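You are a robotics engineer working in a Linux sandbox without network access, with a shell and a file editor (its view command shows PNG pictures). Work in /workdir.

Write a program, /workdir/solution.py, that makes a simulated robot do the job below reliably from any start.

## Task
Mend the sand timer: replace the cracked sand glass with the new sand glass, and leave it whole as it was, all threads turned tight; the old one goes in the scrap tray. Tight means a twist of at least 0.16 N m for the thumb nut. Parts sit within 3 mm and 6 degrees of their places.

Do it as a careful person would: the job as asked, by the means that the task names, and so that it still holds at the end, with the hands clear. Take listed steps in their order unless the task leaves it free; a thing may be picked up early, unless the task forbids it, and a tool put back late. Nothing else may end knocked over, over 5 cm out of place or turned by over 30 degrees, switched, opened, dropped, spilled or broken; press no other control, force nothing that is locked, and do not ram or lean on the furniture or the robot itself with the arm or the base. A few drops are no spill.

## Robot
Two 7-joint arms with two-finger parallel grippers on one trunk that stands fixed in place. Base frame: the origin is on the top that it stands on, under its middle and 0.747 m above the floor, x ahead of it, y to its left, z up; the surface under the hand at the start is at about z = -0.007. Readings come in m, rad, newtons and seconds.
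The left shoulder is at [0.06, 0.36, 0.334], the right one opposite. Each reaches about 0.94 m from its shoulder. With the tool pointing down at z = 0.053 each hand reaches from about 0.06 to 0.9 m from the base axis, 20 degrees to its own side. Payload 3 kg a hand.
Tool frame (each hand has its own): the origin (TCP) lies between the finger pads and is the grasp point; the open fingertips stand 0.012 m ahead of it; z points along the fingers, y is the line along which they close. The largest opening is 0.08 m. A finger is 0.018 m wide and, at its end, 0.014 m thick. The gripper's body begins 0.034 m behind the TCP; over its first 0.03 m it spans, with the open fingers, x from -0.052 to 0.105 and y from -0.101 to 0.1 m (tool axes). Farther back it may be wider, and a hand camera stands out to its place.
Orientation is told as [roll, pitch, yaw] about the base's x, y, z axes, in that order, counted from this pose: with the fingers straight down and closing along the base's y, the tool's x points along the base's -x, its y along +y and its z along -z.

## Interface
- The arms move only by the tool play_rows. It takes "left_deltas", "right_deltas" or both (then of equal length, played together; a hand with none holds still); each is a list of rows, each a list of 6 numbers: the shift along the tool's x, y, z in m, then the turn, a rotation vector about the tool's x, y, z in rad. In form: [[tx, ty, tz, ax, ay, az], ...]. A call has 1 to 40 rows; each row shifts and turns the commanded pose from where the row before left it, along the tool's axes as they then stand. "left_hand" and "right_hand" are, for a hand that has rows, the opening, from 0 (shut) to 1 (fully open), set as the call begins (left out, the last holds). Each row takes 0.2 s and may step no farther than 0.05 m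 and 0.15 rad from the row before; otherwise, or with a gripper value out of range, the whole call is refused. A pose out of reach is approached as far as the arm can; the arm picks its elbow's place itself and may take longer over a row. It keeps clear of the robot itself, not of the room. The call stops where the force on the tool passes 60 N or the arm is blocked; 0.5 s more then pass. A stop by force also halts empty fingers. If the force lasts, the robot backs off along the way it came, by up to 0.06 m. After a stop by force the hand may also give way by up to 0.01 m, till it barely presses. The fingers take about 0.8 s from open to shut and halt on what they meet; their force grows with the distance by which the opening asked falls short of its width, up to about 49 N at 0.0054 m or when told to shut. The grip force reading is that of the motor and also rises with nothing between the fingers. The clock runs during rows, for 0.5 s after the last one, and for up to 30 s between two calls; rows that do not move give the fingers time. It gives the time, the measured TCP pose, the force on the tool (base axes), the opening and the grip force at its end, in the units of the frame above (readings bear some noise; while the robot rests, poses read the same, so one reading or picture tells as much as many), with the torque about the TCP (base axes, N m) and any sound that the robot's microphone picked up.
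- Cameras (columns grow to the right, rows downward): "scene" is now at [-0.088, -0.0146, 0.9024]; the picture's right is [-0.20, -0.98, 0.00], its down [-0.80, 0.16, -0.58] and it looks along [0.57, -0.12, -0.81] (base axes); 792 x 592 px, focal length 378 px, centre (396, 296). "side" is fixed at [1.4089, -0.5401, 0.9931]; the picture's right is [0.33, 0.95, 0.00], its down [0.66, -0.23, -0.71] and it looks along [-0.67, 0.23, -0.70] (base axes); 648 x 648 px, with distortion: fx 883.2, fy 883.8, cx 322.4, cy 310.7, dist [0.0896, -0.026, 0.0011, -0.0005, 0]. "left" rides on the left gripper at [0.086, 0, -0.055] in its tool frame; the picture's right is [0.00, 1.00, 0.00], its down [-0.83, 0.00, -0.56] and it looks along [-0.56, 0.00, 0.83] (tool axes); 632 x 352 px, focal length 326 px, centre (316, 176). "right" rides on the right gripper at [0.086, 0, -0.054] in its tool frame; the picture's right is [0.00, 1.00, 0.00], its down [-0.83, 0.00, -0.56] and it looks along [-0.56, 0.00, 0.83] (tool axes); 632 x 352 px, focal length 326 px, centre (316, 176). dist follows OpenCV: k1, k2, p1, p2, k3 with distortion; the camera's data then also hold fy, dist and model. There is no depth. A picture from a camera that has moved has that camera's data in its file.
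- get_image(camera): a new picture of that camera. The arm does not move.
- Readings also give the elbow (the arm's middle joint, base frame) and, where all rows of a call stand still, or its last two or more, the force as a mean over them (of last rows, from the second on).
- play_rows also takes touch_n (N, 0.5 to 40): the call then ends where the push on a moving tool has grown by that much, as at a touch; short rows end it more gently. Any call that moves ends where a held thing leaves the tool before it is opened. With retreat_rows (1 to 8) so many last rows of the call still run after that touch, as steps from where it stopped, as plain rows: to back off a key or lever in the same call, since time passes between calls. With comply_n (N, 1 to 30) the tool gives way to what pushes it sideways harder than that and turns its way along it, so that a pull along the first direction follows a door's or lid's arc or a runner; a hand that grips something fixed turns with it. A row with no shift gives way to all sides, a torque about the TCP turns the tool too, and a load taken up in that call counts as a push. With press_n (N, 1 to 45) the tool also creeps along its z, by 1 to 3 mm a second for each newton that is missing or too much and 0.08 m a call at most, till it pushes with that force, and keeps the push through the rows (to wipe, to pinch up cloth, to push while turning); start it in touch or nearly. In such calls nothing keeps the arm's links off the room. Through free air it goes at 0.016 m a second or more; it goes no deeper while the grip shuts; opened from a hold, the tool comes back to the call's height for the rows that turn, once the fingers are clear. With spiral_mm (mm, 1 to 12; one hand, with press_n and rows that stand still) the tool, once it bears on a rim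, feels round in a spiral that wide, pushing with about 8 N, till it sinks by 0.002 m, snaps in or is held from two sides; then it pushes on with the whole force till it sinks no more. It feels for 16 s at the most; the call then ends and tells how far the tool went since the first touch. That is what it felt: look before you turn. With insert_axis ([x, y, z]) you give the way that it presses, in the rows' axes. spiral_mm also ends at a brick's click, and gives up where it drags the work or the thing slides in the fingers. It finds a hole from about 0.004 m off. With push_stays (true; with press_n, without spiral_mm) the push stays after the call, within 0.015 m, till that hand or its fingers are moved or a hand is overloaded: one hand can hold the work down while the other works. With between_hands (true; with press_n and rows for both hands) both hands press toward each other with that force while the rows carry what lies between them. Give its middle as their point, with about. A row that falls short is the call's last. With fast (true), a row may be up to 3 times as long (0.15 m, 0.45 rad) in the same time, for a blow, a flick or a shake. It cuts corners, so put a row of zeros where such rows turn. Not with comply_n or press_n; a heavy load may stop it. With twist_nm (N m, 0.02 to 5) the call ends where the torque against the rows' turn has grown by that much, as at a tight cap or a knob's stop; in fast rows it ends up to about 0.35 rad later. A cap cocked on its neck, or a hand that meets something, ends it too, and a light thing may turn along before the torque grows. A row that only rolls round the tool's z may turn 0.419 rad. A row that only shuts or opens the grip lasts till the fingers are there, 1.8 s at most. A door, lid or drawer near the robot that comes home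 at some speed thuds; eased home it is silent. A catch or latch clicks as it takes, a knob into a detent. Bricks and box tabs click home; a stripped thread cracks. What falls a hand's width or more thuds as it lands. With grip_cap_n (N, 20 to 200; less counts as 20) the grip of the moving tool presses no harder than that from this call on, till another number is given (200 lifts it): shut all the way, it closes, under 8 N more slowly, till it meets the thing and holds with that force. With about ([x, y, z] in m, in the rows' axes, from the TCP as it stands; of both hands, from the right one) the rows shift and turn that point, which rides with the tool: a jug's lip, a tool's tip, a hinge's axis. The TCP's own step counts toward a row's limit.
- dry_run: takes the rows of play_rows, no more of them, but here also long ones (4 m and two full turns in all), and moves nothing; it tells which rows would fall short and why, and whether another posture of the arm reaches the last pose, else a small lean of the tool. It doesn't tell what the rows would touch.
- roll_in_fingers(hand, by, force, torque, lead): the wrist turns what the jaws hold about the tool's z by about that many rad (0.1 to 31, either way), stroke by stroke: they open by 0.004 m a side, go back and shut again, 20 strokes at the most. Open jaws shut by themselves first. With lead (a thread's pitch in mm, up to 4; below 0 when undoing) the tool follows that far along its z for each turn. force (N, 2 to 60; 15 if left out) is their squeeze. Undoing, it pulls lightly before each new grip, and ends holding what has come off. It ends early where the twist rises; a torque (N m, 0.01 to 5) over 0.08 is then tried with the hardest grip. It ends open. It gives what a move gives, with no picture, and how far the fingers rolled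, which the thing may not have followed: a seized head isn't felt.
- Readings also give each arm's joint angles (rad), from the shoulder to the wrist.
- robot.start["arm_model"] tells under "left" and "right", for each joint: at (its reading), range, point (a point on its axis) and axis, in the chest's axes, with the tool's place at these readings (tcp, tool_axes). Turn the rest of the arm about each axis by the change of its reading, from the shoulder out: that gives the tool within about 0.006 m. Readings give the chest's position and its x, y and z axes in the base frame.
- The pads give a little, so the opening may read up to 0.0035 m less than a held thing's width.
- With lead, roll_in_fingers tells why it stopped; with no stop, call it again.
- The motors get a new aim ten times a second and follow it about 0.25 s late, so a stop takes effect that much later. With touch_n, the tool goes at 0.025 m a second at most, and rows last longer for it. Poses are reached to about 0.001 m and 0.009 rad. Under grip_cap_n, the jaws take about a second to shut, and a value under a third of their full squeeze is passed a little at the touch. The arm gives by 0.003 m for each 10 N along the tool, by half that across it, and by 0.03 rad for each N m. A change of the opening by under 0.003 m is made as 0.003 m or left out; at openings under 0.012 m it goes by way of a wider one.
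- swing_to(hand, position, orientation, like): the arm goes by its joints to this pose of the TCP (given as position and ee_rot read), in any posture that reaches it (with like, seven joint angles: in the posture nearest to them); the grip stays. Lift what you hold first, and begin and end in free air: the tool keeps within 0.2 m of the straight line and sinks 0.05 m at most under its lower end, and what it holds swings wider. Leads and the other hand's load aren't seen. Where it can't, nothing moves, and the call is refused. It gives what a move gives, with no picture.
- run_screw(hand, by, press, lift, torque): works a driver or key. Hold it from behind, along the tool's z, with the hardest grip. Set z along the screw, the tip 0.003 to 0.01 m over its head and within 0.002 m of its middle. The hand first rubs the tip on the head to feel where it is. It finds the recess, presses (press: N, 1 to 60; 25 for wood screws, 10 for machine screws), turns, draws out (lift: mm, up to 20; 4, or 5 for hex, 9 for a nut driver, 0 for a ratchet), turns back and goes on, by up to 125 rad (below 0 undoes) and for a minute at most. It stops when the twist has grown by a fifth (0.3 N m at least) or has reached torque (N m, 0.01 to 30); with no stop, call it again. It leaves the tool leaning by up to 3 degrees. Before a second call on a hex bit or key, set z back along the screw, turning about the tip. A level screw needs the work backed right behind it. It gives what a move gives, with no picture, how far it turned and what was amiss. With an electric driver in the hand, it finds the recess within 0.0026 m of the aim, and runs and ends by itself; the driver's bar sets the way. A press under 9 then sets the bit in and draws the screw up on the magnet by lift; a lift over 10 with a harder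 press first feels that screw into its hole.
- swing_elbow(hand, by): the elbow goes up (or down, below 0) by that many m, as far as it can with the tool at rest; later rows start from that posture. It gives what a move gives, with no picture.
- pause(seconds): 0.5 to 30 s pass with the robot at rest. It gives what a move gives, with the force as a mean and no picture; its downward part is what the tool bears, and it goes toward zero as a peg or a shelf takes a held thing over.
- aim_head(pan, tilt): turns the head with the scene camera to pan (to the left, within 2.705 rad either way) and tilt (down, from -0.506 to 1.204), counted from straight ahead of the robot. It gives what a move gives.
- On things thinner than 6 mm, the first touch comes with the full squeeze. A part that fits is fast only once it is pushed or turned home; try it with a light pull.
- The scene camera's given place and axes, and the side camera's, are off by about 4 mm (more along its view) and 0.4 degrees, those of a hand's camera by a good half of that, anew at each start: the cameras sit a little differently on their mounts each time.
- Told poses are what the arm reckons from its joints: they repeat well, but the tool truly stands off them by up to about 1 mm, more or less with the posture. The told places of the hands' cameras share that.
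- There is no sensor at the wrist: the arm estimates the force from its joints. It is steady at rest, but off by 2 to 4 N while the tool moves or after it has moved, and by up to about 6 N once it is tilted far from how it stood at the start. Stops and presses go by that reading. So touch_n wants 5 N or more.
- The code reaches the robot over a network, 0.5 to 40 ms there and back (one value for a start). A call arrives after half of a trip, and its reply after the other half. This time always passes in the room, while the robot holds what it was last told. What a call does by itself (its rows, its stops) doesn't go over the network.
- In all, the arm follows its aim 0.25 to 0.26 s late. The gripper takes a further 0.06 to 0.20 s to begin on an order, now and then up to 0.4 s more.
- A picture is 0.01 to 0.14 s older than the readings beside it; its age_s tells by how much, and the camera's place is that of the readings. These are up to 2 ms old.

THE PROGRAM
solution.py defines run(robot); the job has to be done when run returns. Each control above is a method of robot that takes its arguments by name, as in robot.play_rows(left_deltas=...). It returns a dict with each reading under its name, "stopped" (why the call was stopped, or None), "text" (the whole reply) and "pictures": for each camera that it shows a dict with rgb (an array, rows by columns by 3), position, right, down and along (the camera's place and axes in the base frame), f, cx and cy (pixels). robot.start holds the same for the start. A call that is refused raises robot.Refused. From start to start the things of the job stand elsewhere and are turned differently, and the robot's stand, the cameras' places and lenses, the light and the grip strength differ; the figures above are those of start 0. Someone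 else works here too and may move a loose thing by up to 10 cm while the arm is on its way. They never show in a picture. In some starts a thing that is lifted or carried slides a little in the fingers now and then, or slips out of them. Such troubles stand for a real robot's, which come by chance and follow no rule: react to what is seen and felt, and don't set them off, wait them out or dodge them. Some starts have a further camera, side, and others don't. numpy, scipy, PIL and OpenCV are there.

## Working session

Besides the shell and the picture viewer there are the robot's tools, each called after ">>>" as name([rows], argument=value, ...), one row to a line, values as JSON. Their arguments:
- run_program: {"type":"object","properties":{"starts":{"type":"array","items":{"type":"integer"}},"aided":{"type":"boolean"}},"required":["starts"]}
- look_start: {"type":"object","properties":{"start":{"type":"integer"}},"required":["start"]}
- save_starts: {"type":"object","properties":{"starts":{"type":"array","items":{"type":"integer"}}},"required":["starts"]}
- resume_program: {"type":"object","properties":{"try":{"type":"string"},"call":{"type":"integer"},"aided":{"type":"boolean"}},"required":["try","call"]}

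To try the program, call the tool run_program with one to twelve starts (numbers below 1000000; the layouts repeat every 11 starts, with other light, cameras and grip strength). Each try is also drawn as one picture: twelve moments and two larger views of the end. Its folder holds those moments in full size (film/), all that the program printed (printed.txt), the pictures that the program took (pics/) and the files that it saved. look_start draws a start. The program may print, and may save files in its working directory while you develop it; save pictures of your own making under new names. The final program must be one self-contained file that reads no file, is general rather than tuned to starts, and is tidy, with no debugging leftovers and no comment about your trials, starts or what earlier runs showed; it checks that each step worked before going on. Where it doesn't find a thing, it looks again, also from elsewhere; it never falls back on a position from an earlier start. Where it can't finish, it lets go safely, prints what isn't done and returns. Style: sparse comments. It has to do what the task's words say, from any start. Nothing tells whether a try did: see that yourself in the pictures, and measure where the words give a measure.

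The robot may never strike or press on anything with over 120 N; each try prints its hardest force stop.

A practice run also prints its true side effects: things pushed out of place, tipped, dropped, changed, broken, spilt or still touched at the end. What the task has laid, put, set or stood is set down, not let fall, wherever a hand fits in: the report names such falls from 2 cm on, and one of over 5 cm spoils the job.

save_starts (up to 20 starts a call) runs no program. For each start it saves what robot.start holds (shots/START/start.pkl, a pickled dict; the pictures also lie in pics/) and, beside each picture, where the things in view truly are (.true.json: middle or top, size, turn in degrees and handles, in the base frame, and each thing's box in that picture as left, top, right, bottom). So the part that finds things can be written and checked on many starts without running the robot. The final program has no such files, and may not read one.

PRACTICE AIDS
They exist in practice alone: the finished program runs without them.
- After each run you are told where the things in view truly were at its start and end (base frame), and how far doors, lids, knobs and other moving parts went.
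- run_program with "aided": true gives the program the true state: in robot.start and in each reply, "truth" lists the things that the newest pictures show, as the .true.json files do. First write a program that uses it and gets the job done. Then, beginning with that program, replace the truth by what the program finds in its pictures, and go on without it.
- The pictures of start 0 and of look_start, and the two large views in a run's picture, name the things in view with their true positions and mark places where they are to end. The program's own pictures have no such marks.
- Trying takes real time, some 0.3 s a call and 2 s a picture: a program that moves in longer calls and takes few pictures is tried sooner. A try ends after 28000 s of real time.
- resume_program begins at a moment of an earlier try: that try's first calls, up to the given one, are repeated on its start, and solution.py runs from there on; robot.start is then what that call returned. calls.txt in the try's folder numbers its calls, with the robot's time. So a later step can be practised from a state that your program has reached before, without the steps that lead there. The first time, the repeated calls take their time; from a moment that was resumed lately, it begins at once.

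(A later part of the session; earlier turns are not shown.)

```bash
cd /workdir; cat src/f_job.py
```

```text
# ---------------------------------------------------------------- the job

PITCH, THREAD, STROKE, TIGHT = 0.001, 0.0061, 2 * Arm.TWIST, 0.16
ANY_HEADING = np.arange(24) * TURN / 24
LEANING = Rotation.from_rotvec([0, -0.95, 0]).as_matrix()
GIVE = 1 / 2500  # metres that the hand is sent deeper for each newton of push


class Job:
    def __init__(self, robot):
        self.robot, self.readings = robot, dict(robot.start)
        self.arms = [Arm(robot, self.readings, side) for side in ("left", "right")]
        self.frame = Thing("timer", FRAME, 0.058, 0.183, 0.36, TURN / 3)
        self.tray = Thing("scrap tray", TRAY, 0.1, 0.03, 0.5, math.pi)
        self.nuts = [Thing(f"thumb nut {k + 1}", NUT, 0.012, NUT_H, 0.45, None, 0.0165, 0.023, 0.003) for k in range(3)]
        self.plate = Thing("top plate", PLATE, 0.058, PLATE_H, 0.45, TURN / 3, 0.0245, 0.0258, 0.008)
        self.cup = Thing("cup", CUP, 0.025, CUP_H, 0.45, None, 0.014, 0.0484, 0.0043)
        self.old = Thing("cracked glass", GLASS, 0.024, GLASS_H, 0.28, None, 0.118, 0.03, 0.007)
        self.new = Thing("new glass", GLASS + SAND, 0.024, GLASS_H, 0.35, None, 0.118, 0.03, 0.007)
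        for nut, post in zip(self.nuts, POSTS):
            nut.seat = post + UP * NUT_Z
        self.plate.seat, self.cup.seat = UP * PLATE_Z, UP * CUP_Z
        self.old.seat = self.new.seat = UP * SEAT_Z
        self.fitted = {part: 0.0 for part in [self.old, self.cup, self.plate] + self.nuts}
        self.twists = {}
        self.bench = self.arm = self.home = None

    # -------- what stands where

    def where(self, thing):
        if thing in self.fitted:
            return self.frame.pose @ upright(thing.seat + UP * self.fitted[thing])
        return thing.pose

    def model(self, thing, rough=False):
        """The solids by which a thing is known; the timer's loose-fitting parts only serve for a rough search."""
        if thing is not self.frame:
            return thing.solids
        solids = list(FRAME)
        for part, rise in self.fitted.items():
            if part in self.nuts:
                solids += moved(NUT, part.seat + UP * rise)
            elif part is self.plate and rough:
                solids += moved(DISC, part.seat)
            elif part in (self.plate, self.cup):
                solids += blind(moved(part.solids, part.seat))
        return solids

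    def obstacles(self, but=None):
        things = [self.frame, self.tray, self.plate, self.cup, self.old, self.new] + self.nuts
        left_out = [but, *self.fitted] + [arm.load for arm in self.arms]
        return [t.pose.apply(t.hull) for t in things if t.pose is not None and t not in left_out]

    def clearance(self, pose, but=None, arm=None):
        return self.bench.clearance((arm or self.arm).underside(pose), self.obstacles(but))

    def raised(self, pose, arm=None):
        """A pose lifted clear of whatever stands under the arm."""
        rise = np.clip(0.01 - self.clearance(pose, arm=arm), 0, max(self.bench.z + 0.45 - pose.p[2], 0))
        return Pose(pose.p + UP * rise, pose.R)

    def head_view(self, pan=None):
        if pan is not None:
            self.readings.update(self.robot.aim_head(pan=pan, tilt=0.95))
        return View(self.robot.get_image(camera="scene")["pictures"]["scene"])

    def survey(self):
        for arm in self.arms:
            self.retire(arm)
        whole = self.model(self.frame, True)
        middle = np.array([0.5, 0.0, 0.0])
        for pan in (None, 0.0, -0.5, 0.5):
            view = self.head_view(pan)
            score, pose = search(view, whole, middle, 0.6, yaws(TURN / 3, 0.5), keep=6)[0]
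            if score > self.frame.sure:
                self.frame.pose, self.bench = pose, Bench(view, pose.p)
                self.tray.pose, self.new.pose = (self.spot_from_afar(view, thing) for thing in (self.tray, self.new))
                if self.tray.pose and self.new.pose:
                    self.bench.map_out(self.obstacles())
                    return
        raise Trouble("the timer, the tray and the new glass aren't all to be seen")

    def spot_from_afar(self, view, thing):
        found = search(view, self.model(thing, True), np.array([0.5, 0, self.bench.z]), 0.6, thing.turns, keep=10)
        found = [(score, pose) for score, pose in found if score > 0.9 * thing.sure]
        if thing is self.tray:
            rim = TRAY[0].profile
            found = [(score + 0.5 * self.bench.shows(self.bench.top, pose.apply(rim * [1.4, 1.3, 0.5])).mean()
                      - 0.5 * self.bench.shows(self.bench.top, pose.apply(rim * [0.6, 0.6, 0.5])).mean(), pose)
                     for score, pose in found]
        if thing is not self.frame:
            found = [(score, pose) for score, pose in found if np.linalg.norm(pose.p - self.frame.pose.p) > 0.05]
        return max(found, key=lambda item: item[0])[1] if found else None

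    def look(self):
        view = self.arm.look()
        if self.arm.load:
            for s in self.arm.load.solids:
                view.cover((view.hand @ self.arm.held).apply(
                    s.at + np.concatenate([ring(r + 0.002, z) for r, z in s.profile])))
        return view

    def recognise(self, view, thing, radius=0.008):
        """Move a thing to where a picture shows it, if that is within radius of its last place."""
        wide = radius > 0.02
        turns = thing.turns if wide and thing.period else [thing.pose.R]
        rises = (-0.008, 0.0, 0.008) if radius > 0.1 else (0.0,)
        score, pose = search(view, self.model(thing, wide), thing.pose.p, radius, turns, rises, 6 if wide else 2)[0]
        if score < thing.sure:
            return False
        yaw = thing.pose.yaw + wrap(pose.yaw - thing.pose.yaw, thing.period or TURN)
        pose = upright(np.r_[pose.p[:2], thing.pose.p[2]], yaw)
        thing.pose = refine([view], self.model(thing, wide), pose, [0.003, 0.003, 0, 0, 0, 0.05 * bool(thing.period)])[0]
        return True

    def overlooking(self, p, twist, height=0.34):
        """High over a place, leaning so that the camera looks nearly straight down; the elbow stays in front."""
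        arm = self.arm
        outward = 0.07 * math.cos(twist - arm.sign * math.pi / 4)
        reach = np.clip(arm.reach(p) + outward, 0.32 + 0.48 * height, 0.73) - outward
        return arm.twisted(arm.around(reach, arm.bearing(p), self.bench.z + height), twist).nudged([0, 0, 0, 0, 0.35, 0])

    def seek(self, thing):
        """Look for a thing from high up and from several sides, then with the head."""
        for twist in np.array([0.8, 2.3, -0.8]) * self.arm.sign:
            self.travel(self.overlooking(thing.pose.p, twist))
            if self.recognise(self.look(), thing, 0.14):
                return
        self.retire(self.arm)
        pose = self.spot_from_afar(self.head_view(), thing)
        if pose is None:
            raise Trouble(f"the {thing.name} isn't to be seen")
        thing.pose = upright(np.r_[pose.p[:2], thing.pose.p[2]], pose.yaw)

    def sight(self, thing, station):
        """Go to station(), a pose near the thing, until the thing is seen from there where it is thought to be."""
        for _ in range(5):
            self.travel(station())
            view, before = self.look(), thing.pose
            if not self.recognise(view, thing):
                if not self.recognise(view, thing, 0.04):
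                    self.seek(thing)
            elif np.linalg.norm(thing.pose.p - before.p) < 0.006:
                return view
        raise Trouble(f"the {thing.name} can't be made out")

    def pinpoint(self, thing, station):
        """Come to station() by way of a view at right angles, since a camera is sure only across its view."""
        arm, solids = self.arm, self.model(thing)
        for _ in range(3):
            first = self.sight(thing, lambda: self.raised(station().nudged([0, 0, 0, 0, 0, arm.aside(station())])))
            self.travel(station())
            views, pose = [first, self.look()], thing.pose
            if thing is not self.frame:
                shifts = np.outer(np.arange(-14, 15) * 0.001, unit(first.camera.p - pose.apply(UP * thing.height / 2)))
                pose = Pose(pose.p + shifts[views[1].scan(solids, pose, shifts, 2.5).argmax()], pose.R)
            pose = refine(views, solids, pose, [0.003, 0.003, 0.001, 0, 0, 0.05 * bool(thing.period)])[0]
            if min(view.score(solids, pose) for view in views) > 0.8 * thing.sure:
                level = abs(pose.p[2] - thing.pose.p[2]) < 0.002
                thing.pose = Pose(np.r_[pose.p[:2], thing.pose.p[2]], pose.R) if level else pose
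                return views
            self.seek(thing)
        raise Trouble(f"the {thing.name} can't be made out")

    # -------- getting about

    @staticmethod
    def outside(arm, pose):
        """The same wrist pose with the arm stretched out over the work, where it is free to lean and straighten."""
        above = arm.twisted(arm.around(0.62, arm.bearing(pose.p), 0.33), arm.twist(pose))
        return Pose(above.p, above.R @ turn_z(-pose.yaw) @ pose.R)

    def retire(self, arm):
        goal = arm.twisted(arm.around(0.52, 0.5 * arm.sign, 0.42), arm.sign * math.pi / 4)
        if arm.aim.tilt > 0.5:
            self.travel(self.outside(arm, arm.aim), arm)
        if self.arm:
            self.travel(goal, arm)
        else:
            arm.move(goal, 0.045, 0.02)

    def travel(self, goal, arm=None):
        """Go to a pose, no higher than it takes to clear everything on the way."""
        arm = arm or self.arm
        start = arm.aim
        if np.linalg.norm((goal.p - start.p)[:2]) > 0.015 or abs(arm.twist(goal) - arm.twist(start)) > 0.1:
            way = np.array([self.raised(pose, arm).p for pose in arm.path(start, goal, 30)])
            spans = np.linalg.norm(way[:, None, :2] - way[:, :2], axis=2)
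            heights = (way[:, 2] - 0.8 * np.maximum(spans - 0.03, 0)).max(1)
            arm.rise_to(heights[0])
            arm.square_elbow()
            arm.glide(Pose(np.r_[goal.p[:2], heights[-1]], goal.R), 0.035, heights)
            arm.square_elbow()
        arm.move(goal, 0.03, 0.002)

    def roomiest(self, p, headings, but=None):
        """The hand's pose at p, out of several headings, with the most room and the least twist."""
        poses = [upright(p, heading) for heading in headings]
        poses = [pose for pose in poses if abs(self.arm.twist(pose)) <= Arm.TWIST + 0.05]
        return max(poses, key=lambda pose: min(self.clearance(pose, but), 0.02)
                   - 0.002 * abs(self.arm.twist(pose) - self.arm.sign * 0.4))

    def use(self, *things):
        """Work with the arm that reaches these things best."""
        def strain(arm):
            reaches = np.array([arm.reach(self.where(thing).p) for thing in things])
            return np.abs(reaches - 0.5).max() + (reaches.max() > 0.77) - 0.12 * (arm is self.arm)

        self.switch_to(min(self.arms, key=strain))

    def switch_to(self, arm):
        if arm is not self.arm:
            if self.arm:
                self.retire(self.arm)
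            self.arm = arm
        if not arm.calibrated:
            self.calibrate()

    def calibrate(self):
        """Find how the hand's camera really sits, from three sides of the timer and a touch on it."""
        arm, frame = self.arm, self.frame
        solids = self.model(frame)
        for _ in range(3):
            self.seek(frame)
            self.travel(arm.twisted(frame.pose.apply(UP * 0.245), TURN / 3))
            views = [self.look()]
            for _ in range(2):
                arm.roll(-TURN / 3)
                views.append(self.look())
            turns = [frame.pose.R @ turn_z(a) for a in (-0.06, 0, 0.06)]
            found = [search(v, solids, frame.pose.p, 0.018, turns, np.arange(-5, 6) * 0.003)[0] for v in views]
            if min(score for score, _ in found) > frame.sure:
                break
        else:
            raise Trouble("the timer can't be made out")
        terms = np.concatenate([np.c_[np.eye(3), -v.camera.R] for v in views] + [np.c_[np.zeros((3, 3)), np.eye(3) / 10]])
        x = np.linalg.lstsq(terms, np.concatenate([pose.p for _, pose in found] + [np.zeros(3)]), rcond=None)[0]
        arm.mount = upright(x[3:])
        for view in views:
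            view.camera = view.camera @ arm.mount
        pose, rest = refine(views, solids, Pose(x[:3], found[0][1].R), [0.003] * 3 + [0, 0, 0.05], [0.002] * 3 + [0.005] * 3)
        table = frame.pose.p[2] if any(a.calibrated for a in self.arms) else self.feel_table(pose)
        arm.mount = arm.mount @ rest @ upright(UP @ views[0].camera.R * (table - pose.p[2]))
        frame.pose = upright(np.r_[pose.p[:2], table], pose.yaw)
        arm.calibrated = True

    def feel_table(self, timer):
        arm, knob = self.arm, PLATE_Z + PLATE_H + Arm.TIP
        arm.jaws(0.0)
        arm.move(Pose(timer.apply(UP * (knob + 0.014)), arm.pose.R), 0.02, 0.002)
        if arm.lower(upright(timer.apply(UP * (knob - 0.016)))) < 0.001:
            raise Trouble("the timer's knob isn't felt where it is seen")
        table = arm.pose.p[2] - knob
        arm.rise_to(table + knob + 0.04)
        self.bench.z = self.tray.pose.p[2] = table
        self.new.pose.p[2] = table + 0.008
        return table

    # -------- taking and setting down

    def headings(self, part):
        """Parts in the timer are held between two posts; so is the plate, which shows two of its holes then."""
        if part in self.fitted or part is self.plate:
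            return self.where(part).yaw + np.arange(3) * TURN / 3
        return ANY_HEADING

    def grasp(self, part):
        arm = self.arm
        arm.jaws(0.0)
        if abs(arm.read("opening") - part.width + 0.001) > 0.004:
            arm.jaws(part.opening)
            return False
        part.pose = self.where(part)
        held = arm.pose.inverse() @ part.pose
        arm.load, arm.held = part, upright(held.p * [1, 0, 1], held.yaw)
        return True

    def take(self, part):
        arm = self.arm
        if part in self.nuts and part in self.fitted:
            return self.unscrew(part)
        landmark = self.frame if part in self.fitted else part

        def station():
            p = self.where(part).apply(UP * part.grip)
            return self.roomiest(p, self.headings(part), landmark).nudged([0, 0, 0.06, 0, 0, 0])

        arm.jaws(max(part.opening, 0.035))
        self.pinpoint(landmark, station)
        hand = upright(self.where(part).apply(UP * part.grip), arm.aim.yaw)
        arm.move(hand.nudged([0, 0, 0.02, 0, 0, 0]), 0.02, 0.0007)
        if arm.lower(hand) > 0.002 or not self.grasp(part):
            raise Trouble(f"the {part.name} can't be gripped")
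        self.fitted.pop(part, None)
        arm.shift(UP * 0.024, 8)
        arm.shift(UP * 0.02, 2)

    def gauge(self):
        """Measure how the load sits in the fingers; it may have slid down in them."""
        arm, part = self.arm, self.arm.load
        view = arm.look()
        view.camera = view.hand.inverse() @ view.camera
        shifts = np.array([(x, 0, z) for x in np.arange(-12, 13) for z in np.arange(-28, 9)]) * 5e-4
        scores = view.scan(part.solids, arm.held, shifts, 2.0) - np.abs(shifts) @ [25, 0, 6]
        pose = Pose(arm.held.p + shifts[scores.argmax()], arm.held.R)
        pose = refine([view], part.solids, pose, [3e-4, 2e-4, 0.002, 0.01, 0.01, 0.05 * bool(part.period)])[0]
        if view.score(part.solids, pose) > part.sure:
            arm.held = pose

    def set_down(self, goal, leeway):
        """Lower the load onto a pose and let go; if it is held up on the way, lift it again and say so."""
        arm = self.arm
        hand = goal @ arm.held.inverse()
        top = max(arm.pose.p[2], hand.p[2] + leeway + 0.004)
        arm.move(Pose(np.r_[hand.p[:2], top], hand.R), 0.02, 0.001)
        arm.move(hand.nudged([0, 0, leeway + 0.004, 0, 0, 0]), 0.015, 0.0004)
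        if arm.lower(hand.nudged([0, 0, -0.004, 0, 0, 0])) > 0.0065:
            self.gauge()
        if (arm.pose @ arm.held).p[2] - goal.p[2] > 0.003:
            arm.rise_to(top, 0.01)
            return False
        self.let_go()
        return True

    def offset(self, view, part, pose, rises=(0.0,)):
        """How far from a pose a part between the open fingers is seen, in the hand's axes."""
        play = (part.opening - part.width) / 2 + 0.0015
        shifts = np.array([(x, y, z) for x in np.arange(-5, 6) * 5e-4 for y in np.arange(-play, play, 5e-4) for z in rises])
        return shifts[view.scan(part.solids, pose, shifts @ view.hand.R.T, 2.0).argmax()]

    def let_go(self):
        """Open the fingers and draw them off. A part may cling to a pad: a dip wipes it off, a new grip centres it."""
        arm, part, lift = self.arm, self.arm.load, 0.012
        part.pose, away = arm.pose @ arm.held, arm.aim.R[:, 2]
        for attempt in range(5):
            arm.load = None
            arm.jaws(part.opening)
            arm.shift(-away * 0.001)
            arm.shift(away * (lift + 0.001), 3)
            _, aside, rise = self.offset(arm.look(), part, part.pose, (0.0, lift))
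            if not rise and (abs(aside) < 0.0012 or attempt > 0):
                return
            arm.shift(-away * lift, 4)
            arm.jaws(part.width - 0.001)
            arm.load = part
        raise Trouble(f"the {part.name} clings to the fingers")

    def free_place(self, part, hulls):
        """The best bare place for a part, and the hand's heading there."""
        arm, bench = self.arm, self.bench
        places = bench.cells[::2, ::2].reshape(-1, 3) * FLAT + UP * bench.z
        gap = np.min([apart(places, hull) for hull in hulls], axis=0) - part.radius
        room = bench.room[::2, ::2].ravel() - part.radius
        reach = np.linalg.norm(places[:, :2] - arm.shoulder, axis=1)
        distance = np.linalg.norm(places - self.frame.pose.p, axis=1)
        cost = (distance + 3 * np.maximum(np.abs(reach - 0.53) - 0.15, 0) + 4 * np.maximum(0.06 - room, 0)
                + 3 * np.maximum(0.04 - gap, 0) + 4 * np.maximum(0.14 + part.radius / 2 - distance, 0))
        usable = np.flatnonzero((gap > 0.015) & (room > 0.015) & (reach > 0.29) & (reach < 0.76) & (places[:, 0] > 0.2))
        twists = sorted(np.linspace(-2.2, 2.2, 15), key=lambda twist: abs(twist - 0.4 * arm.sign))
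        for _, k, pad in sorted((cost[k] - 12 * pad, k, pad) for k in usable for pad in (0.028, 0.016, 0.008)):
            for twist in twists:
                hand = arm.twisted(places[k] + UP * part.grip, twist)
                if bench.clearance(np.r_[arm.body(hand), arm.fingertips(hand, part.opening + 0.006)], hulls, pad) > 0.01:
                    return places[k], hand.yaw
        raise Trouble(f"there is no room for the {part.name}")

    def put(self, part, place, heading):
        arm = self.arm
        goal = upright(place, heading + arm.held.yaw)
        self.travel((goal @ arm.held.inverse()).nudged([0, 0, 0.045, 0, 0, 0]))
        self.gauge()
        if not self.set_down(goal, 0.004):
            self.bench.room[np.linalg.norm(self.bench.cells - place, axis=2) < part.radius + 0.04] = 0
            raise Trouble(f"the {part.name} can't be set down")
        part.pose = upright(np.r_[part.pose.p[:2], place[2]], part.pose.yaw)
        arm.shift(UP * 0.04, 3)

    def park(self, part):
        """Set a part aside, leaving room for the larger ones that are still to come and for the glass in the tray."""
        hulls = self.obstacles() + [self.tray.pose.apply(self.old.hull)]
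        for later in (self.plate, self.cup):
            if later in self.fitted and self.old in self.fitted and later.radius > part.radius:
                hulls.append(self.free_place(later, hulls)[0] + ring(max(later.radius, 0.043), later.height))
        self.put(part, *self.free_place(part, hulls))

    def scrap(self, part):
        arm, tray = self.arm, self.tray
        self.sight(tray, lambda: self.raised(arm.twisted(tray.pose.apply(UP * 0.18), arm.sign * 0.8) @ upright([-0.04, 0, 0])))
        place = tray.pose.apply(UP * 0.004)
        self.put(part, place, self.roomiest(place + UP * part.grip, ANY_HEADING, tray).yaw)

    def fit(self, part):
        """Set the glass, the cup or the plate in its place in the timer."""
        arm, frame = self.arm, self.frame

        def station():
            p = frame.pose.apply(UP * (frame.height + 0.012 - arm.held.p[2]))
            return self.roomiest(p, frame.pose.yaw + np.arange(3) * TURN / 3, frame)

        for _ in range(4):
            self.pinpoint(frame, station)
            hand = arm.aim
            self.gauge()
            yaw = hand.yaw + arm.held.yaw
            if part.period:
                yaw += wrap(frame.pose.yaw - yaw, part.period)
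            leeway = 0.021 if part is self.plate else 0.01
            if self.set_down(upright(frame.pose.apply(part.seat), yaw), leeway):
                self.fitted[part] = 0.0
                arm.rise_to(frame.pose.p[2] + 0.23)
                return
        raise Trouble(f"the {part.name} doesn't go into its place")
```

```bash
cd /workdir; cat src/g_nuts.py src/i_main.py; cat dev/tail.py dev/m_truthfall.py; cat mk.sh
```

```text
    # -------- the nuts

    def at_nut(self, nut, twist, above=0.0):
        return self.arm.twisted(self.where(nut).apply(UP * (nut.grip + above)), twist)

    def inward(self, nut):
        return -unit(self.frame.pose.R @ (nut.seat * FLAT))

    def nut_rise(self, nut, views):
        """How high a nut stands over its seat in two crossed views."""
        pose, shifts = self.where(nut), np.outer(np.arange(-16, 17) * 2.5e-4, UP)
        pose = Pose(pose.p + shifts[sum(view.scan(NUT, pose, shifts, 2.0) for view in views).argmax()], pose.R)
        pose = refine(views, NUT, pose, [5e-4, 5e-4, 0.002, 0, 0, 0])[0]
        if max(view.score(NUT, pose) for view in views) < 0.7 * nut.sure:
            raise Trouble(f"{nut.name} isn't seen on its stud")
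        return self.frame.pose.local(pose.p)[2] - NUT_Z

    def reach_nut(self, nut, twist):
        arm = self.arm
        arm.jaws(nut.opening)
        views = self.pinpoint(self.frame, lambda: self.at_nut(nut, twist, 0.045))
        rise = self.nut_rise(nut, views)
        if abs(rise - self.fitted[nut]) > 0.0008:
            self.fitted[nut] = max(rise, 0.0)
        arm.move(self.at_nut(nut, twist, 0.02), 0.015, 0.001)
        if arm.lower(self.at_nut(nut, twist)) > 0.002:
            raise Trouble(f"the fingers don't go round {nut.name}")

    def follow(self, nut, views):
        """Find the timer again round the nut that is between the fingers; returns how far it has swung."""
        before, axis = self.frame.pose, nut.seat * FLAT
        rough, fine = (moved(self.model(self.frame, flag), -axis) for flag in (True, False))
        stud = np.r_[self.arm.pose.p[:2], before.p[2]]
        for span in (0.7, math.pi):
            turns = [turn_z(before.yaw + a) for a in np.arange(-span, span, 0.05)]
            poses = [refine(views, rough, pose, [0.002, 0.002, 0.001, 0, 0, 0.05])[0]
                     for view in views for _, pose in search(view, rough, stud, 0.003, turns, keep=3)[:1]]
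            score, pose = max(((np.mean([v.score(rough, pose) for v in views]), pose) for pose in poses), key=lambda x: x[0])
            if score > self.frame.sure:
                pose = refine(views, fine, Pose(np.r_[pose.p[:2], stud[2]], pose.R), [0.001, 0.001, 0, 0, 0, 0.02])[0]
                self.frame.pose = pose @ upright(-axis)
                return wrap(pose.yaw - before.yaw)
        raise Trouble("the timer is lost from sight")

    def grip_nut(self, nut, push=4.0):
        """A push down and toward the middle keeps all three feet on the table, so the timer doesn't swing."""
        arm = self.arm
        arm.move(upright(self.at_nut(nut, 0).p, arm.aim.yaw), 0.005)
        if abs(arm.jaws(0.0) - nut.width) > 0.004:
            raise Trouble(f"{nut.name} can't be gripped")
        arm.shift(min(push, 0.45 * arm.read("gripper_force")) * GIVE * (0.55 * self.inward(nut) - UP))

    def turn_nut(self, nut, angle, **options):
        stopped = self.arm.roll(angle, UP * angle / TURN * PITCH, **options)
        if stopped:
            raise Trouble(f"{nut.name} doesn't turn: {stopped}")
        self.fitted[nut] = float(np.clip(self.fitted[nut] + angle / TURN * PITCH, 0, THREAD))

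    def free_nut(self, nut):
        """Open the fingers till the nut stands midway between them; returns that picture."""
        arm = self.arm
        for _ in range(4):
            arm.jaws(nut.opening)
            view = self.look()
            if abs(self.offset(view, nut, upright(np.r_[arm.pose.p[:2], self.where(nut).p[2]]))[1]) < 0.0019:
                return view
            arm.jaws(nut.width - 0.001)
        raise Trouble(f"{nut.name} clings to the fingers")

    def regrip(self, nut, twist):
        """Let a nut go and wind the wrist back; returns the timer's swing and the nut's height as they are seen."""
        arm = self.arm
        arm.shift((arm.pose.p - arm.aim.p) * FLAT)
        views = [self.free_nut(nut)]
        arm.wind(twist, UP * (self.at_nut(nut, 0).p[2] - arm.pose.p[2]))
        views.append(self.look())
        return self.follow(nut, views), self.nut_rise(nut, views)

    def loosen(self, nut):
        """Break a nut loose with a short stroke; if the timer swings along, turn it back and bear down harder."""
        arm, angle = self.arm, TURN / 12
        for push in (12, 18, 26):
            self.grip_nut(nut, push)
            self.turn_nut(nut, angle)
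            arm.ease()
            swing = self.follow(nut, [self.look()])
            if swing < 0.6 * angle:
                return self.regrip(nut, -Arm.TWIST)
            self.turn_nut(nut, -angle)
            self.regrip(nut, -Arm.TWIST)
        raise Trouble(f"{nut.name} doesn't come loose")

    def unscrew(self, nut):
        self.reach_nut(nut, -Arm.TWIST)
        if self.fitted[nut] < 0.0002:
            self.loosen(nut)
        left = THREAD - self.fitted[nut] + 0.5 * PITCH
        for _ in range(20):
            self.grip_nut(nut)
            self.turn_nut(nut, STROKE)
            swing, rise = self.regrip(nut, -Arm.TWIST)
            left = max(left - (STROKE - swing) / TURN * PITCH, THREAD - rise - 0.0008)
            if left < 0 and self.lift_nut(nut):
                return
        raise Trouble(f"{nut.name} doesn't come off")

    def lift_nut(self, nut):
        """Lift a nut a little, and on if the timer stays behind."""
        arm, before = self.arm, self.frame.pose
        arm.move(upright(self.at_nut(nut, 0).p, arm.aim.yaw), 0.005, 0.0007)
        if not self.grasp(nut):
            return False
        rise = self.fitted.pop(nut)
        arm.shift(UP * 0.008, 4)
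        if self.recognise(self.look(), self.frame) and np.linalg.norm(self.frame.pose.p - before.p) < 0.003:
            arm.shift(UP * 0.025, 3)
            return True
        arm.shift(-UP * 0.008, 4)
        self.let_go()
        self.frame.pose, self.fitted[nut] = before, rise
        return False

    def start_nut(self, nut):
        """Set the held nut on its stud and give it its first turn."""
        arm, frame = self.arm, self.frame
        self.pinpoint(frame, lambda: arm.twisted(frame.pose.apply(nut.seat + UP * (0.035 + nut.grip)), Arm.TWIST))
        self.gauge()
        hand = upright(frame.pose.apply(nut.seat + UP * THREAD), arm.aim.yaw + arm.held.yaw) @ arm.held.inverse()
        arm.move(hand.nudged([0, 0, 0.007, 0, 0, 0]), 0.01, 0.0005)
        if arm.lower(hand.nudged([0, 0, -0.003, 0, 0, 0])) > 0.0055:
            raise Trouble(f"{nut.name} doesn't go onto its stud")
        arm.shift(0.0006 * self.inward(nut) - 2 * GIVE * UP)
        self.fitted[nut], arm.load = THREAD, None
        self.turn_nut(nut, -STROKE, about=arm.held.p)
        self.regrip(nut, Arm.TWIST)

    def screw_on(self, nut):
        """Run a nut down its stud to just short of its seat."""
        if nut in self.fitted:
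            self.reach_nut(nut, Arm.TWIST)
        else:
            self.carry(nut, self.start_nut, self.frame)
        for count in range(14):
            flats = min(math.floor(12 * self.fitted[nut] / PITCH - 1.5), 9)
            if flats <= 0:
                return self.arm.shift(UP * 0.045, 3)
            self.grip_nut(nut)
            self.turn_nut(nut, -flats * TURN / 12)
            swing, rise = self.regrip(nut, Arm.TWIST)
            self.fitted[nut] -= swing / TURN * PITCH
            if flats > 2 and abs(rise - self.fitted[nut]) > 0.0008:
                self.fitted[nut] = rise
            if swing < -0.3 and rise < PITCH:
                self.fitted[nut] = 0.0
            if count > 2 and rise > THREAD - PITCH:
                break
        self.arm.shift(UP * 0.045, 3)
        self.unscrew(nut)
        raise Trouble(f"{nut.name} doesn't run down its thread")

    # -------- tightening

    def turn_timer(self, goal):
        """Turn the timer on the table by its knob."""
        arm, frame, plate = self.arm, self.frame, self.plate

        def station():
            half = wrap(goal.yaw - frame.pose.yaw) / 2
            poses = [self.where(plate) @ upright(UP * (plate.grip + 0.047), k * TURN / 6) for k in range(6)]
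            return min(poses, key=lambda pose: abs(arm.twist(pose) + half))

        if abs(wrap(goal.yaw - frame.pose.yaw)) < 0.1:
            return
        arm.jaws(plate.width + 0.006)
        self.pinpoint(frame, station)
        hand = upright(self.where(plate).apply(UP * (plate.grip + 0.002)), arm.aim.yaw)
        arm.move(hand.nudged([0, 0, 0.02, 0, 0, 0]), 0.015, 0.0007)
        if arm.lower(hand) > 0.002 or abs(arm.jaws(0.0) - plate.width) > 0.004:
            raise Trouble("the timer's knob can't be gripped")
        by = (goal.p - frame.pose.p) * FLAT
        angle = wrap(goal.yaw - frame.pose.yaw)
        by = unit(by) * min(np.linalg.norm(by), 0.012 * abs(angle))
        arm.roll(angle, by, rate=0.15)
        frame.pose = upright(frame.pose.p + by, goal.yaw)
        arm.ease()
        arm.jaws(plate.width + 0.006)
        arm.shift(UP * 0.045, 3)

    def beside(self, nut, heading, back=0.0):
        """The helping hand's pose with its fingers on both sides of a nut; it leans away from the working hand."""
        return upright(self.where(nut).p, heading) @ Pose(np.array([-0.004 - back, 0, 0.019 + back / 3]), LEANING)

    def twist_home(self, nut, felt):
        """Turn a nut in short strokes till felt(), the twist on it, is well over what counts as tight."""
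        arm = self.arm
        start, wanted = arm.twist(arm.aim), 2 * TIGHT
        for _ in range(14):
            if abs(arm.jaws(0.0) - nut.width) > 0.004:
                raise Trouble(f"{nut.name} can't be gripped")
            twist = 0.0
            while twist < 2 * TIGHT and start - arm.twist(arm.aim) < TURN / 6 - 0.01:
                self.turn_nut(nut, -TURN / (36 if twist < 0.3 * TIGHT else 72))
                twist = max(twist, felt())
            arm.jaws(nut.opening)
            if twist >= wanted:
                return twist
            if twist > TIGHT:
                wanted = max(0.85 * wanted, 1.2 * TIGHT)
            arm.wind(start)
        raise Trouble(f"{nut.name} doesn't get tight")

    def tighten(self, nut):
        """The timer is too light to bear the twist, so the left hand steadies it at the next nut and feels it there."""
        helper, other = self.arms[0], self.nuts[self.nuts.index(nut) - 1]
        line = nut.seat - other.seat
        slant = math.atan2(line[1], line[0])
        self.turn_timer(upright(self.home.p, helper.bearing(self.home.p) - 0.95 - slant))
        self.reach_nut(nut, self.arm.twist(upright(self.where(nut).p, self.frame.pose.yaw + slant + 7 * TURN / 12)))
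        heading = self.frame.pose.yaw + slant
        ready = self.beside(other, heading, 0.13)
        helper.jaws(0.04)
        if helper.aim.tilt < 0.5:
            self.travel(self.outside(helper, ready), helper)
        self.travel(ready, helper)
        try:
            helper.move(self.beside(other, heading, 0.025), 0.02, 0.001)
            helper.move(self.beside(other, heading), 0.005, 0.001)
            idle, lever = np.array(helper.read("ft_force")), np.cross(UP, self.frame.pose.R @ line)
            helper.jaws(other.width + 0.003)
            self.twists[nut] = self.twist_home(nut, lambda: float((helper.read("ft_force") - idle) @ lever))
        finally:
            helper.jaws(0.04)
            helper.move(ready, 0.02)
        self.fitted[nut] = 0.0
        self.arm.shift(UP * 0.045, 3)

    # -------- all of it

    def back_off(self):
        arm = self.arm
        arm.ease()
        if not arm.load and arm.read("gripper_force") > 5:
            arm.jaws(arm.read("opening") + 0.007)
        arm.shift(UP * np.clip(self.bench.z + 0.33 - arm.pose.p[2], 0, 0.045), 6)

    def persist(self, step, *args):
        """Do a step; after a mishap, get clear and go at it again."""
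        trouble = None
        for _ in range(7):
            try:
                if trouble:
                    self.back_off()
                return step(*args)
            except Dropped:
                trouble = Trouble(f"the {self.arm.load.name} slipped out of the fingers")
                self.lose_load()
            except Trouble as mishap:
                trouble = mishap
            print(f"Mishap: {trouble}")
        raise trouble

    def lose_load(self):
        arm, part = self.arm, self.arm.load
        part.pose, part.fallen, arm.load = arm.pose @ arm.held, True, None

    def carry(self, part, put, to):
        if self.arm.load is not part:
            if part.fallen:
                self.find_fallen(part)
            self.use(part, to)
            self.take(part)
        put(part)

    def mend(self):
        frame = self.frame
        self.survey()
        self.persist(self.use, frame, self.tray)
        self.home = frame.pose
        for part in self.nuts + [self.plate, self.cup]:
            self.persist(self.carry, part, self.park, frame)
        self.persist(self.carry, self.old, self.scrap, self.tray)
        for part in (self.new, self.cup, self.plate):
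            self.persist(self.carry, part, self.fit, frame)
        for nut in self.nuts:
            self.persist(self.screw_on, nut)
        self.persist(self.switch_to, self.arms[1])
        for nut in self.nuts:
            self.persist(self.tighten, nut)
        self.persist(self.turn_timer, self.home)
        for arm in self.arms:
            self.retire(arm)


def run(robot):
    Job(robot).mend()


# ================= development only
import json, traceback, time, pickle
LOG = open('log.txt', 'w')
def fm(v, k=1000, d=1): return '[' + ','.join('%.*f' % (d, x * k) for x in np.ravel(v)) + ']'
def show(x):
    if isinstance(x, Pose): return fm(x.p) + 'y%.1f' % math.degrees(x.yaw) + ('t%.1f' % math.degrees(x.tilt) if x.tilt > 0.002 else '')
    if isinstance(x, Thing): return x.name
    if isinstance(x, (float, np.floating)): return '%.4g' % x
    if isinstance(x, np.ndarray): return fm(x)
    if isinstance(x, (tuple, list)): return '(' + ' '.join(show(y) for y in x[:6]) + ')'
    if isinstance(x, View): return 'view%d' % getattr(x, 'n', 0)
    if isinstance(x, Arm): return x.side
    if callable(x): return getattr(x, '__name__', 'f')
    return str(x)[:60]
DEPTH = [0]
def log(*a): print(' ' * DEPTH[0] + ' '.join(map(str, a)), file=LOG, flush=True)
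ARM_MODEL = {'left': {'at': [0.551, 0.21869, 0.06754, 1.58563, -0.01484, 1.3371, 0.61959], 'range': [[-2.86234, 2.86234], [-1.72788, 1.72788], [-2.86234, 2.86234], [0.10472, 3.03687], [-2.86234, 2.86234], [-0.57596, 3.12414], [-3.64774, 2.07694]], 'point': [[0.06, 0.36, 0.0], [0.06, 0.36, 0.0], [0.1184, 0.3241, 0.3085], [0.184, 0.2773, 0.2906], [0.5042, 0.05, 0.2822], [0.5042, 0.05, 0.2822], [0.5758, -0.0012, 0.1753]], 'axis': [[0.0, 0.0, -1.0], [0.5236, 0.852, 0.0], [-0.1849, 0.1136, -0.9762], [0.5785, 0.8155, -0.0146], [-0.7916, 0.5657, 0.231], [0.5814, 0.8136, -0.0002], [-0.0003, 0.0005, 1.0]], 'slides': [False, False, False, False, False, False, False], 'tcp': [0.5758, -0.0013, 0.0753], 'tool_axes': [[-1.0, 0.0008, -0.0003], [0.0008, 1.0, -0.0005], [0.0003, -0.0005, -1.0]]}, 'right': {'at': [-0.17279, -0.58713, -0.05829, 2.45254, -0.03386, 1.27514, -0.21328], 'range': [[-2.86234, 2.86234], [-1.72788, 1.72788], [-2.86234, 2.86234], [0.10472, 3.03687], [-2.86234, 2.86234], [-0.57596, 3.12414], [-3.64774, 2.07694]], 'point': [[0.06, -0.36, 0.0], [0.06, -0.36, 0.0], [-0.1125, -0.3299, 0.2631], [-0.0457, -0.3464, 0.3087], [0.3363, -0.4313, 0.2759], [0.3363, -0.4313, 0.2759], [0.4224, -0.4498, 0.169]], 'axis': [[0.0, 0.0, 1.0], [0.1719, 0.9851, 0.0], [-0.5457, 0.0953, 0.8325], [0.2194, 0.9751, 0.0323], [0.9354, -0.2009, -0.2909], [0.2099, 0.9777, -0.0001], [0.0005, -0.0002, -1.0]], 'slides': [False, False, False, False, False, False, False], 'tcp': [0.4225, -0.4498, 0.069], 'tool_axes': [[-1.0, -0.0017, -0.0005], [-0.0017, 1.0, -0.0002], [0.0005, -0.0002, -1.0]]}}
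class Spy:
    def __init__(s, robot): s.r, s.start, s.Refused, s.n, s.truth, s.t, s.pics = robot, {'arm_model': ARM_MODEL, **robot.start}, robot.Refused, 0, None, 0, []
    def __getattr__(s, name):
        def call(**k):
            o = getattr(s.r, name)(**k); s.n += 1; s.t = o.get('time_s', s.t)
            s.truth = o.get('truth', s.truth)
            if name == 'play_rows':
                h = 'left' if 'left_deltas' in k else 'right'; rows = np.array(k[h + '_deltas'])
                ex = {a: b for a, b in k.items() if 'deltas' not in a}
                L = [l for l in o['text'].split('\n') if not l.startswith(('right', 'chest', 'head', 'left', 'time', 'stops so'))]
                log('.', s.n, 't%.0f' % s.t, h[0], len(rows), fm(rows[:, :3].sum(0)), '%.2f' % rows[:, 5].sum(), *['%s=%s' % (a[-5:], show(b)) for a, b in ex.items()], '> p', fm(o[h + '_position']), fm(o[h + '_ee_rot'], 57.3), 'F', fm(o[h + '_ft_force'], 1), 'q', fm(o[h + '_joint angles'][:3], 1, 2), 'o%.1f' % (o[h + '_opening'] * 1000), 'g%.0f' % o[h + '_gripper_force'], *[l[:110] for l in L])
            else:
                s.pics.append(dict(n=s.n, name=name, truth=s.truth))
                log('.', s.n, name, *list(k.values())[:1], fm(o[k['hand'] + '_joint angles'], 1, 2) + str(o['stopped'] or '') if name == 'swing_to' else ' '.join('%s%sy%g%s' % (t['name'][:5], fm(t['centre'], d=0), t['yaw'], 't%g' % t['tilt'] if t.get('tilt') else '') for t in s.truth or [] if 'yaw' in t and 'centre' in t and t['name'][:7] not in ('timer l', 'scrap t', 'spares ')))
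            return o
        return call
def trace(cls, name, pre=False, extra=None):
    f = getattr(cls, name)
    def g(self, *a, **k):
        if pre: log('>', name, *map(show, a))
        DEPTH[0] += pre
        try: r = f(self, *a, **k)
        finally: DEPTH[0] -= pre
        if not pre or r is not None: log('=', name, *map(show, a), '->', show(r), extra(self, *a) if extra else '')
        return r
    setattr(cls, name, g)
for name in 'survey calibrate seek take park scrap fit unscrew screw_on start_nut turn_timer tighten loosen let_go rescue recover set_upright find_fallen check'.split():
    if hasattr(Job, name): trace(Job, name, True)
NAMES = {'timer': ('timer frame', 0.0853, 90), 'top plate': ('top plate', 0.013, 90), 'new glass': ('new sand glass', 0.058, 0), 'cracked glass': ('cracked sand glass', 0.058, 0), 'thumb nut': ('thumb nut', 0.01, 0), 'cup': ('cup', 0.0055, 0)}
def true_of(job, thing, near=None):
    name, dz, dy = NAMES.get(thing.name.rstrip(' 123'), (thing.name, 0, 0))
    c = [t for t in job.robot.truth or [] if name in t['name'] and 'centre' in t]
    if not c: return None
    near = job.where(thing).p if near is None else near
    t = min(c, key=lambda t: np.linalg.norm(np.array(t['centre']) - near))
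    return upright(np.array(t['centre']) - UP * dz, math.radians(t['yaw'] + dy)), t.get('tilt', 0)
def terr(job, thing=None, pose=None):
    thing = thing or job.frame; pose = pose or job.where(thing); t = true_of(job, thing, pose.p)
    return 'ERR%sy%.1f t%g' % (fm(pose.p - t[0].p), math.degrees(wrap(pose.yaw - t[0].yaw, thing.period or 1e-9)), t[1]) if t else ''
LAST = [0, 0]
_search = search
def search(*a, **k):
    r = _search(*a, **k); LAST[:] = r[0] if r else (0, 0); return r
trace(Job, 'recognise', extra=lambda s, v, t, *a: 's%.2f %s' % (LAST[0], show(t.pose)))
trace(Job, 'pinpoint', extra=lambda s, t, *a: show(t.pose) + ' ' + terr(s, t))
trace(Job, 'gauge', extra=lambda s, *a: 'held ' + show(s.arm.held) + (lambda t: ' TRUE ' + fm(s.arm.pose.local(t[0].p)) + 't%g' % t[1] if t else '')(true_of(s, s.arm.load, s.arm.pose.p)))
trace(Job, 'follow', extra=lambda s, n, *a: 's%.2f rise %.2f nut %s %s' % (LAST[0], s.fitted[n] * 1000, show(s.where(n)), terr(s)))
for name in 'feel_table spot_from_afar set_down grasp nut_rise lift_nut twist_home offset free_place'.split():
    if hasattr(Job, name): trace(Job, name)
trace(Arm, 'lower')
_play = Arm.play
def play(self, rows, **k):
    try: return _play(self, rows, **k)
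    finally: log('~', fm(self.pose.p - self.aim.p))
Arm.play = play
def run(robot):
    spy = Spy(robot); job = Job(spy); t0 = time.time()
    try:
        main(job)
        print('done', spy.n, 'calls', spy.t, 's')
    except Exception as e:
        log(traceback.format_exc()); print('FAILED', spy.n, spy.t, repr(e)[:200], traceback.format_exc().strip().split('\n')[-4].strip()[-60:])
    log('mounts', *[fm(a.mount.p) + fm(Rotation.from_matrix(a.mount.R).as_rotvec(), 57.3, 2) for a in job.arms], 'real', time.time() - t0)
    json.dump(spy.pics, open('pics.json', 'w'))
    json.dump({a.side: [a.mount.p.tolist(), a.mount.R.tolist()] for a in job.arms}, open('mounts.json', 'w'))
def main(job): job.mend()
def find_fallen(self,part):
    arm=self.arm; p0=part.pose
    part.pose=upright(np.r_[p0.p[:2],self.bench.z]); arm.jaws(0.08)
    for tw in (-0.8,0.8,2.3):
        self.travel(self.overlooking(p0.p,tw*arm.sign,0.28)); self.look()
    q,t=true_of(self,part,part.pose.p); print('FELL',self.robot.n,part.name,'from',show(p0),'to',show(q),'tilt',t)
    if t>5: raise RuntimeError('lying')
    part.pose=q; part.fallen=False
    if np.linalg.norm(self.frame.pose.apply(part.seat)-q.p)<0.008: self.fitted[part]=self.frame.pose.local(q.p)[2]-part.seat[2]
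Job.find_fallen=find_fallen
NAMES['cup']=('cup',0.0055,0)
#!/bin/bash
cd /workdir; cat src/[a-z]_*.py "$@" > solution.py; python -m py_compile solution.py && wc -l solution.py
```

```bash
cd /workdir; ls runs | tail -30; cat v/l.sh; cat v/pic.py; for s in 17 15 20; do echo == $s; cat runs/024_start$s/printed.txt; done; grep -n -E "loosen|follow" runs/024_start17/log.txt | head -40
```

```text
017_start5
017_start8
018_start0
018_start4
018_start5
019_start5
020_start0
020_start1
020_start2
020_start3
020_start7
021_start10
021_start4
021_start5
021_start6
021_start8
021_start9
022_start2
023_start0
024_start11
024_start12
024_start15
024_start17
024_start19
024_start2
024_start20
024_start21
024_start3
024_start5
024_start7
#!/bin/bash
# run_start fromline toline [filter]
sed -n "$2,$3p" /workdir/runs/$1/log.txt | grep -v "^ *~" | grep -v "${4:-NOTHING}" | sed -e 's/^ *//; s/ get_image .*/ img/; s/ q \[[^]]*\]//; s/(view0 view0)//; s/view0 //; s/<lambda> //; s/stopped in row \([0-9]*\) ([a-z]* hand): the force on the tool changed.*/TOUCH\1/; s/thumb nut /n/g; s/^\. \([0-9]*\) t[0-9]* [rl] [0-9]* \[[^]]*\] [-0-9.]* /\1 /; s/> p //; s/uch_n=5 //; s/  */ /g' | cut -c1-${W:-150}
import json,glob
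def pic(run,n):
    P=[p for p in json.load(open(f'/workdir/runs/{run}/pics.json')) if p['name']=='get_image']
    F=sorted((f for f in glob.glob(f'/workdir/runs/{run}/pics/*.png') if not f.split('/')[-1].startswith('000_')),key=lambda f:int(f.split('/')[-1].split('_')[0]))
    assert len(P)==len(F),(len(P),len(F))
    i=min(range(len(P)),key=lambda i:abs(P[i]['n']-n)); return F[i],P[i]
if __name__=='__main__':
    import sys; from mont import mont
    ns=list(map(int,sys.argv[3:])); mont([pic(sys.argv[1],n)[0] for n in ns],int(sys.argv[2]),'/tmp/m.png',1,[str(pic(sys.argv[1],n)[1]['n']) for n in ns])
== 17
Mishap: thumb nut 2 doesn't come loose
Mishap: thumb nut 2 doesn't come loose
Mishap: thumb nut 2 doesn't come loose
Mishap: thumb nut 2 doesn't come loose
Mishap: thumb nut 2 doesn't come loose
Mishap: thumb nut 2 doesn't come loose
Mishap: thumb nut 3 doesn't come loose
Mishap: thumb nut 3 doesn't come loose
Mishap: thumb nut 3 doesn't come loose
Mishap: thumb nut 3 doesn't come loose
Mishap: thumb nut 3 doesn't come loose
Mishap: thumb nut 3 doesn't come loose
Mishap: thumb nut 3 doesn't come loose
FAILED 888 993.9 Trouble("thumb nut 3 doesn't come loose") ~^^^^^^^^^^^^^^^
== 15
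Mishap: thumb nut 2 doesn't come loose
Mishap: thumb nut 2 doesn't come loose
Mishap: thumb nut 3 doesn't come loose
Mishap: thumb nut 3 doesn't come loose
Mishap: thumb nut 3 doesn't come loose
Mishap: thumb nut 3 doesn't come loose
Mishap: thumb nut 3 doesn't come loose
done 1393 calls 1817.6 s
== 20
Mishap: thumb nut 2 doesn't come loose
Mishap: thumb nut 2 doesn't come loose
Mishap: thumb nut 2 doesn't come loose
done 1208 calls 1602.1 s
67:  > loosen thumb nut 1
77:   = follow thumb nut 1 (view0) -> 0.2391 s0.70 rise 0.08 nut [428.8,-19.0,152.5]y96.0 ERR[-0.5,-0.7,-0.3]y-0.0 t0
87:   = follow thumb nut 1 (view0 view0) -> -0.001691 s0.72 rise 0.08 nut [429.0,-19.3,152.5]y95.9 ERR[-0.4,-1.0,-0.3]y-0.1 t0
89:  = loosen thumb nut 1 -> (-0.001691 2.324e-06) 
107:  = follow thumb nut 1 (view0 view0) -> 2.159 s0.73 rise 0.83 nut [429.5,-20.2,153.2]y-140.4 ERR[0.1,-0.6,-0.3]y-0.4 t0
126:  = follow thumb nut 1 (view0 view0) -> 0.03244 s0.71 rise 1.58 nut [430.0,-19.8,154.0]y-138.5 ERR[-0.3,0.0,-0.3]y0.5 t0
145:  = follow thumb nut 1 (view0 view0) -> 0.03389 s0.72 rise 2.33 nut [430.8,-19.8,154.7]y-136.6 ERR[-0.6,-0.8,-0.3]y0.4 t0
164:  = follow thumb nut 1 (view0 view0) -> 0.02605 s0.70 rise 3.08 nut [432.4,-18.4,155.5]y-135.1 ERR[0.3,0.4,-0.3]y-0.1 t0
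183:  = follow thumb nut 1 (view0 view0) -> 0.04065 s0.69 rise 3.83 nut [433.4,-17.8,156.2]y-132.8 ERR[-0.1,-0.7,-0.3]y0.2 t0
202:  = follow thumb nut 1 (view0 view0) -> 0.009945 s0.68 rise 4.58 nut [434.4,-17.3,157.0]y-132.2 ERR[-0.3,0.1,-0.3]y-0.2 t0
219:  = follow thumb nut 1 (view0 view0) -> 0.01993 s0.70 rise 5.33 nut [435.3,-16.7,157.7]y-131.1 ERR[-0.1,0.3,-0.3]y0.9 t0
238:  = follow thumb nut 1 (view0 view0) -> -0.002219 s0.70 rise 6.08 nut [436.0,-16.2,158.5]y-131.2 ERR[-0.4,-0.4,-0.3]y-0.2 t0
257:  = follow thumb nut 1 (view0 view0) -> 0.001708 s0.70 rise 6.10 nut [436.3,-15.7,158.5]y-131.1 ERR[-0.1,0.2,-0.3]y-0.1 t0
276:  = follow thumb nut 1 (view0 view0) -> -0.006771 s0.70 rise 6.10 nut [436.3,-14.8,158.5]y-131.5 ERR[0.1,-0.1,-0.3]y-0.5 t0
349:  > loosen thumb nut 2
361:   = follow thumb nut 2 (view0) -> 0.519 s0.64 rise 0.08 nut [506.9,12.1,152.5]y-101.9 ERR[0.1,0.1,-0.3]y0.1 t0
373:   = follow thumb nut 2 (view0 view0) -> -0.5167 s0.64 rise 0.00 nut [507.3,11.3,152.4]y-131.5 ERR[0.2,-0.7,-0.3]y0.5 t0
386:   = follow thumb nut 2 (view0) -> 0.5168 s0.64 rise 0.08 nut [504.5,13.4,152.5]y-101.9 ERR[-0.3,-0.6,-0.3]y0.1 t0
398:   = follow thumb nut 2 (view0 view0) -> -0.5234 s0.64 rise 0.00 nut [504.8,13.3,152.4]y-131.9 ERR[-0.2,-0.4,-0.3]y0.1 t0
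411:   = follow thumb nut 2 (view0) -> 0.5157 s0.66 rise 0.08 nut [502.1,14.8,152.5]y-102.3 ERR[0.2,0.2,-0.3]y0.7 t0
423:   = follow thumb nut 2 (view0 view0) -> -0.5269 s0.67 rise 0.00 nut [502.1,14.2,152.4]y-132.5 ERR[0.1,-0.1,-0.3]y0.5 t0
450:  > loosen thumb nut 2
462:   = follow thumb nut 2 (view0) -> 0.5114 s0.66 rise 0.08 nut [500.0,16.4,152.5]y-103.3 ERR[-0.1,-0.5,-0.3]y0.7 t0
474:   = follow thumb nut 2 (view0 view0) -> -0.5287 s0.64 rise 0.00 nut [500.0,16.0,152.4]y-133.6 ERR[0.2,-0.4,-0.3]y0.4 t0
487:   = follow thumb nut 2 (view0) -> 0.5079 s0.65 rise 0.08 nut [498.2,18.0,152.5]y-104.5 ERR[-0.1,-0.0,-0.3]y0.5 t0
499:   = follow thumb nut 2 (view0 view0) -> -0.5293 s0.65 rise 0.00 nut [498.2,18.1,152.4]y-134.9 ERR[-0.3,-0.4,-0.3]y0.1 t0
512:   = follow thumb nut 2 (view0) -> 0.4785 s0.65 rise 0.08 nut [496.3,19.8,152.5]y-107.4 ERR[0.4,-0.0,-0.3]y0.6 t0
524:   = follow thumb nut 2 (view0 view0) -> -0.5221 s0.64 rise 0.00 nut [496.1,19.2,152.4]y-137.3 ERR[0.2,-0.3,-0.3]y-0.3 t0
550:  > loosen thumb nut 2
562:   = follow thumb nut 2 (view0) -> 0.4887 s0.65 rise 0.08 nut [494.2,20.9,152.5]y-109.5 ERR[-0.0,-0.3,-0.3]y0.5 t0
574:   = follow thumb nut 2 (view0 view0) -> -0.5221 s0.68 rise 0.00 nut [494.5,20.4,152.4]y-139.4 ERR[0.0,-0.6,-0.3]y0.6 t0
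587:   = follow thumb nut 2 (view0) -> 0.3267 s0.67 rise 0.08 nut [491.9,22.9,152.5]y-120.7 ERR[-0.1,-0.6,-0.3]y0.3 t0
599:   = follow thumb nut 2 (view0 view0) -> -0.5252 s0.67 rise 0.00 nut [492.6,22.8,152.4]y-150.8 ERR[-0.1,-0.2,-0.3]y0.2 t0
612:   = follow thumb nut 2 (view0) -> 0.525 s0.65 rise 0.08 nut [491.6,25.6,152.5]y-120.7 ERR[0.6,0.1,-0.3]y0.3 t0
624:   = follow thumb nut 2 (view0 view0) -> -0.5277 s0.66 rise 0.00 nut [491.1,25.3,152.4]y-150.9 ERR[-0.5,-0.6,-0.3]y0.1 t0
654:  > loosen thumb nut 2
666:   = follow thumb nut 2 (view0) -> 0.5199 s0.65 rise 0.08 nut [490.1,27.8,152.5]y-121.2 ERR[0.1,-0.3,-0.3]y-0.2 t0
678:   = follow thumb nut 2 (view0 view0) -> -0.524 s0.66 rise 0.00 nut [490.2,27.8,152.4]y-151.2 ERR[-0.3,0.2,-0.3]y-0.2 t0
691:   = follow thumb nut 2 (view0) -> 0.5172 s0.66 rise 0.08 nut [488.7,31.2,152.5]y-121.6 ERR[-0.3,-0.6,-0.3]y0.4 t0
703:   = follow thumb nut 2 (view0 view0) -> -0.5228 s0.68 rise 0.00 nut [489.0,31.0,152.4]y-151.6 ERR[-0.4,-0.5,-0.3]y0.4 t0
```

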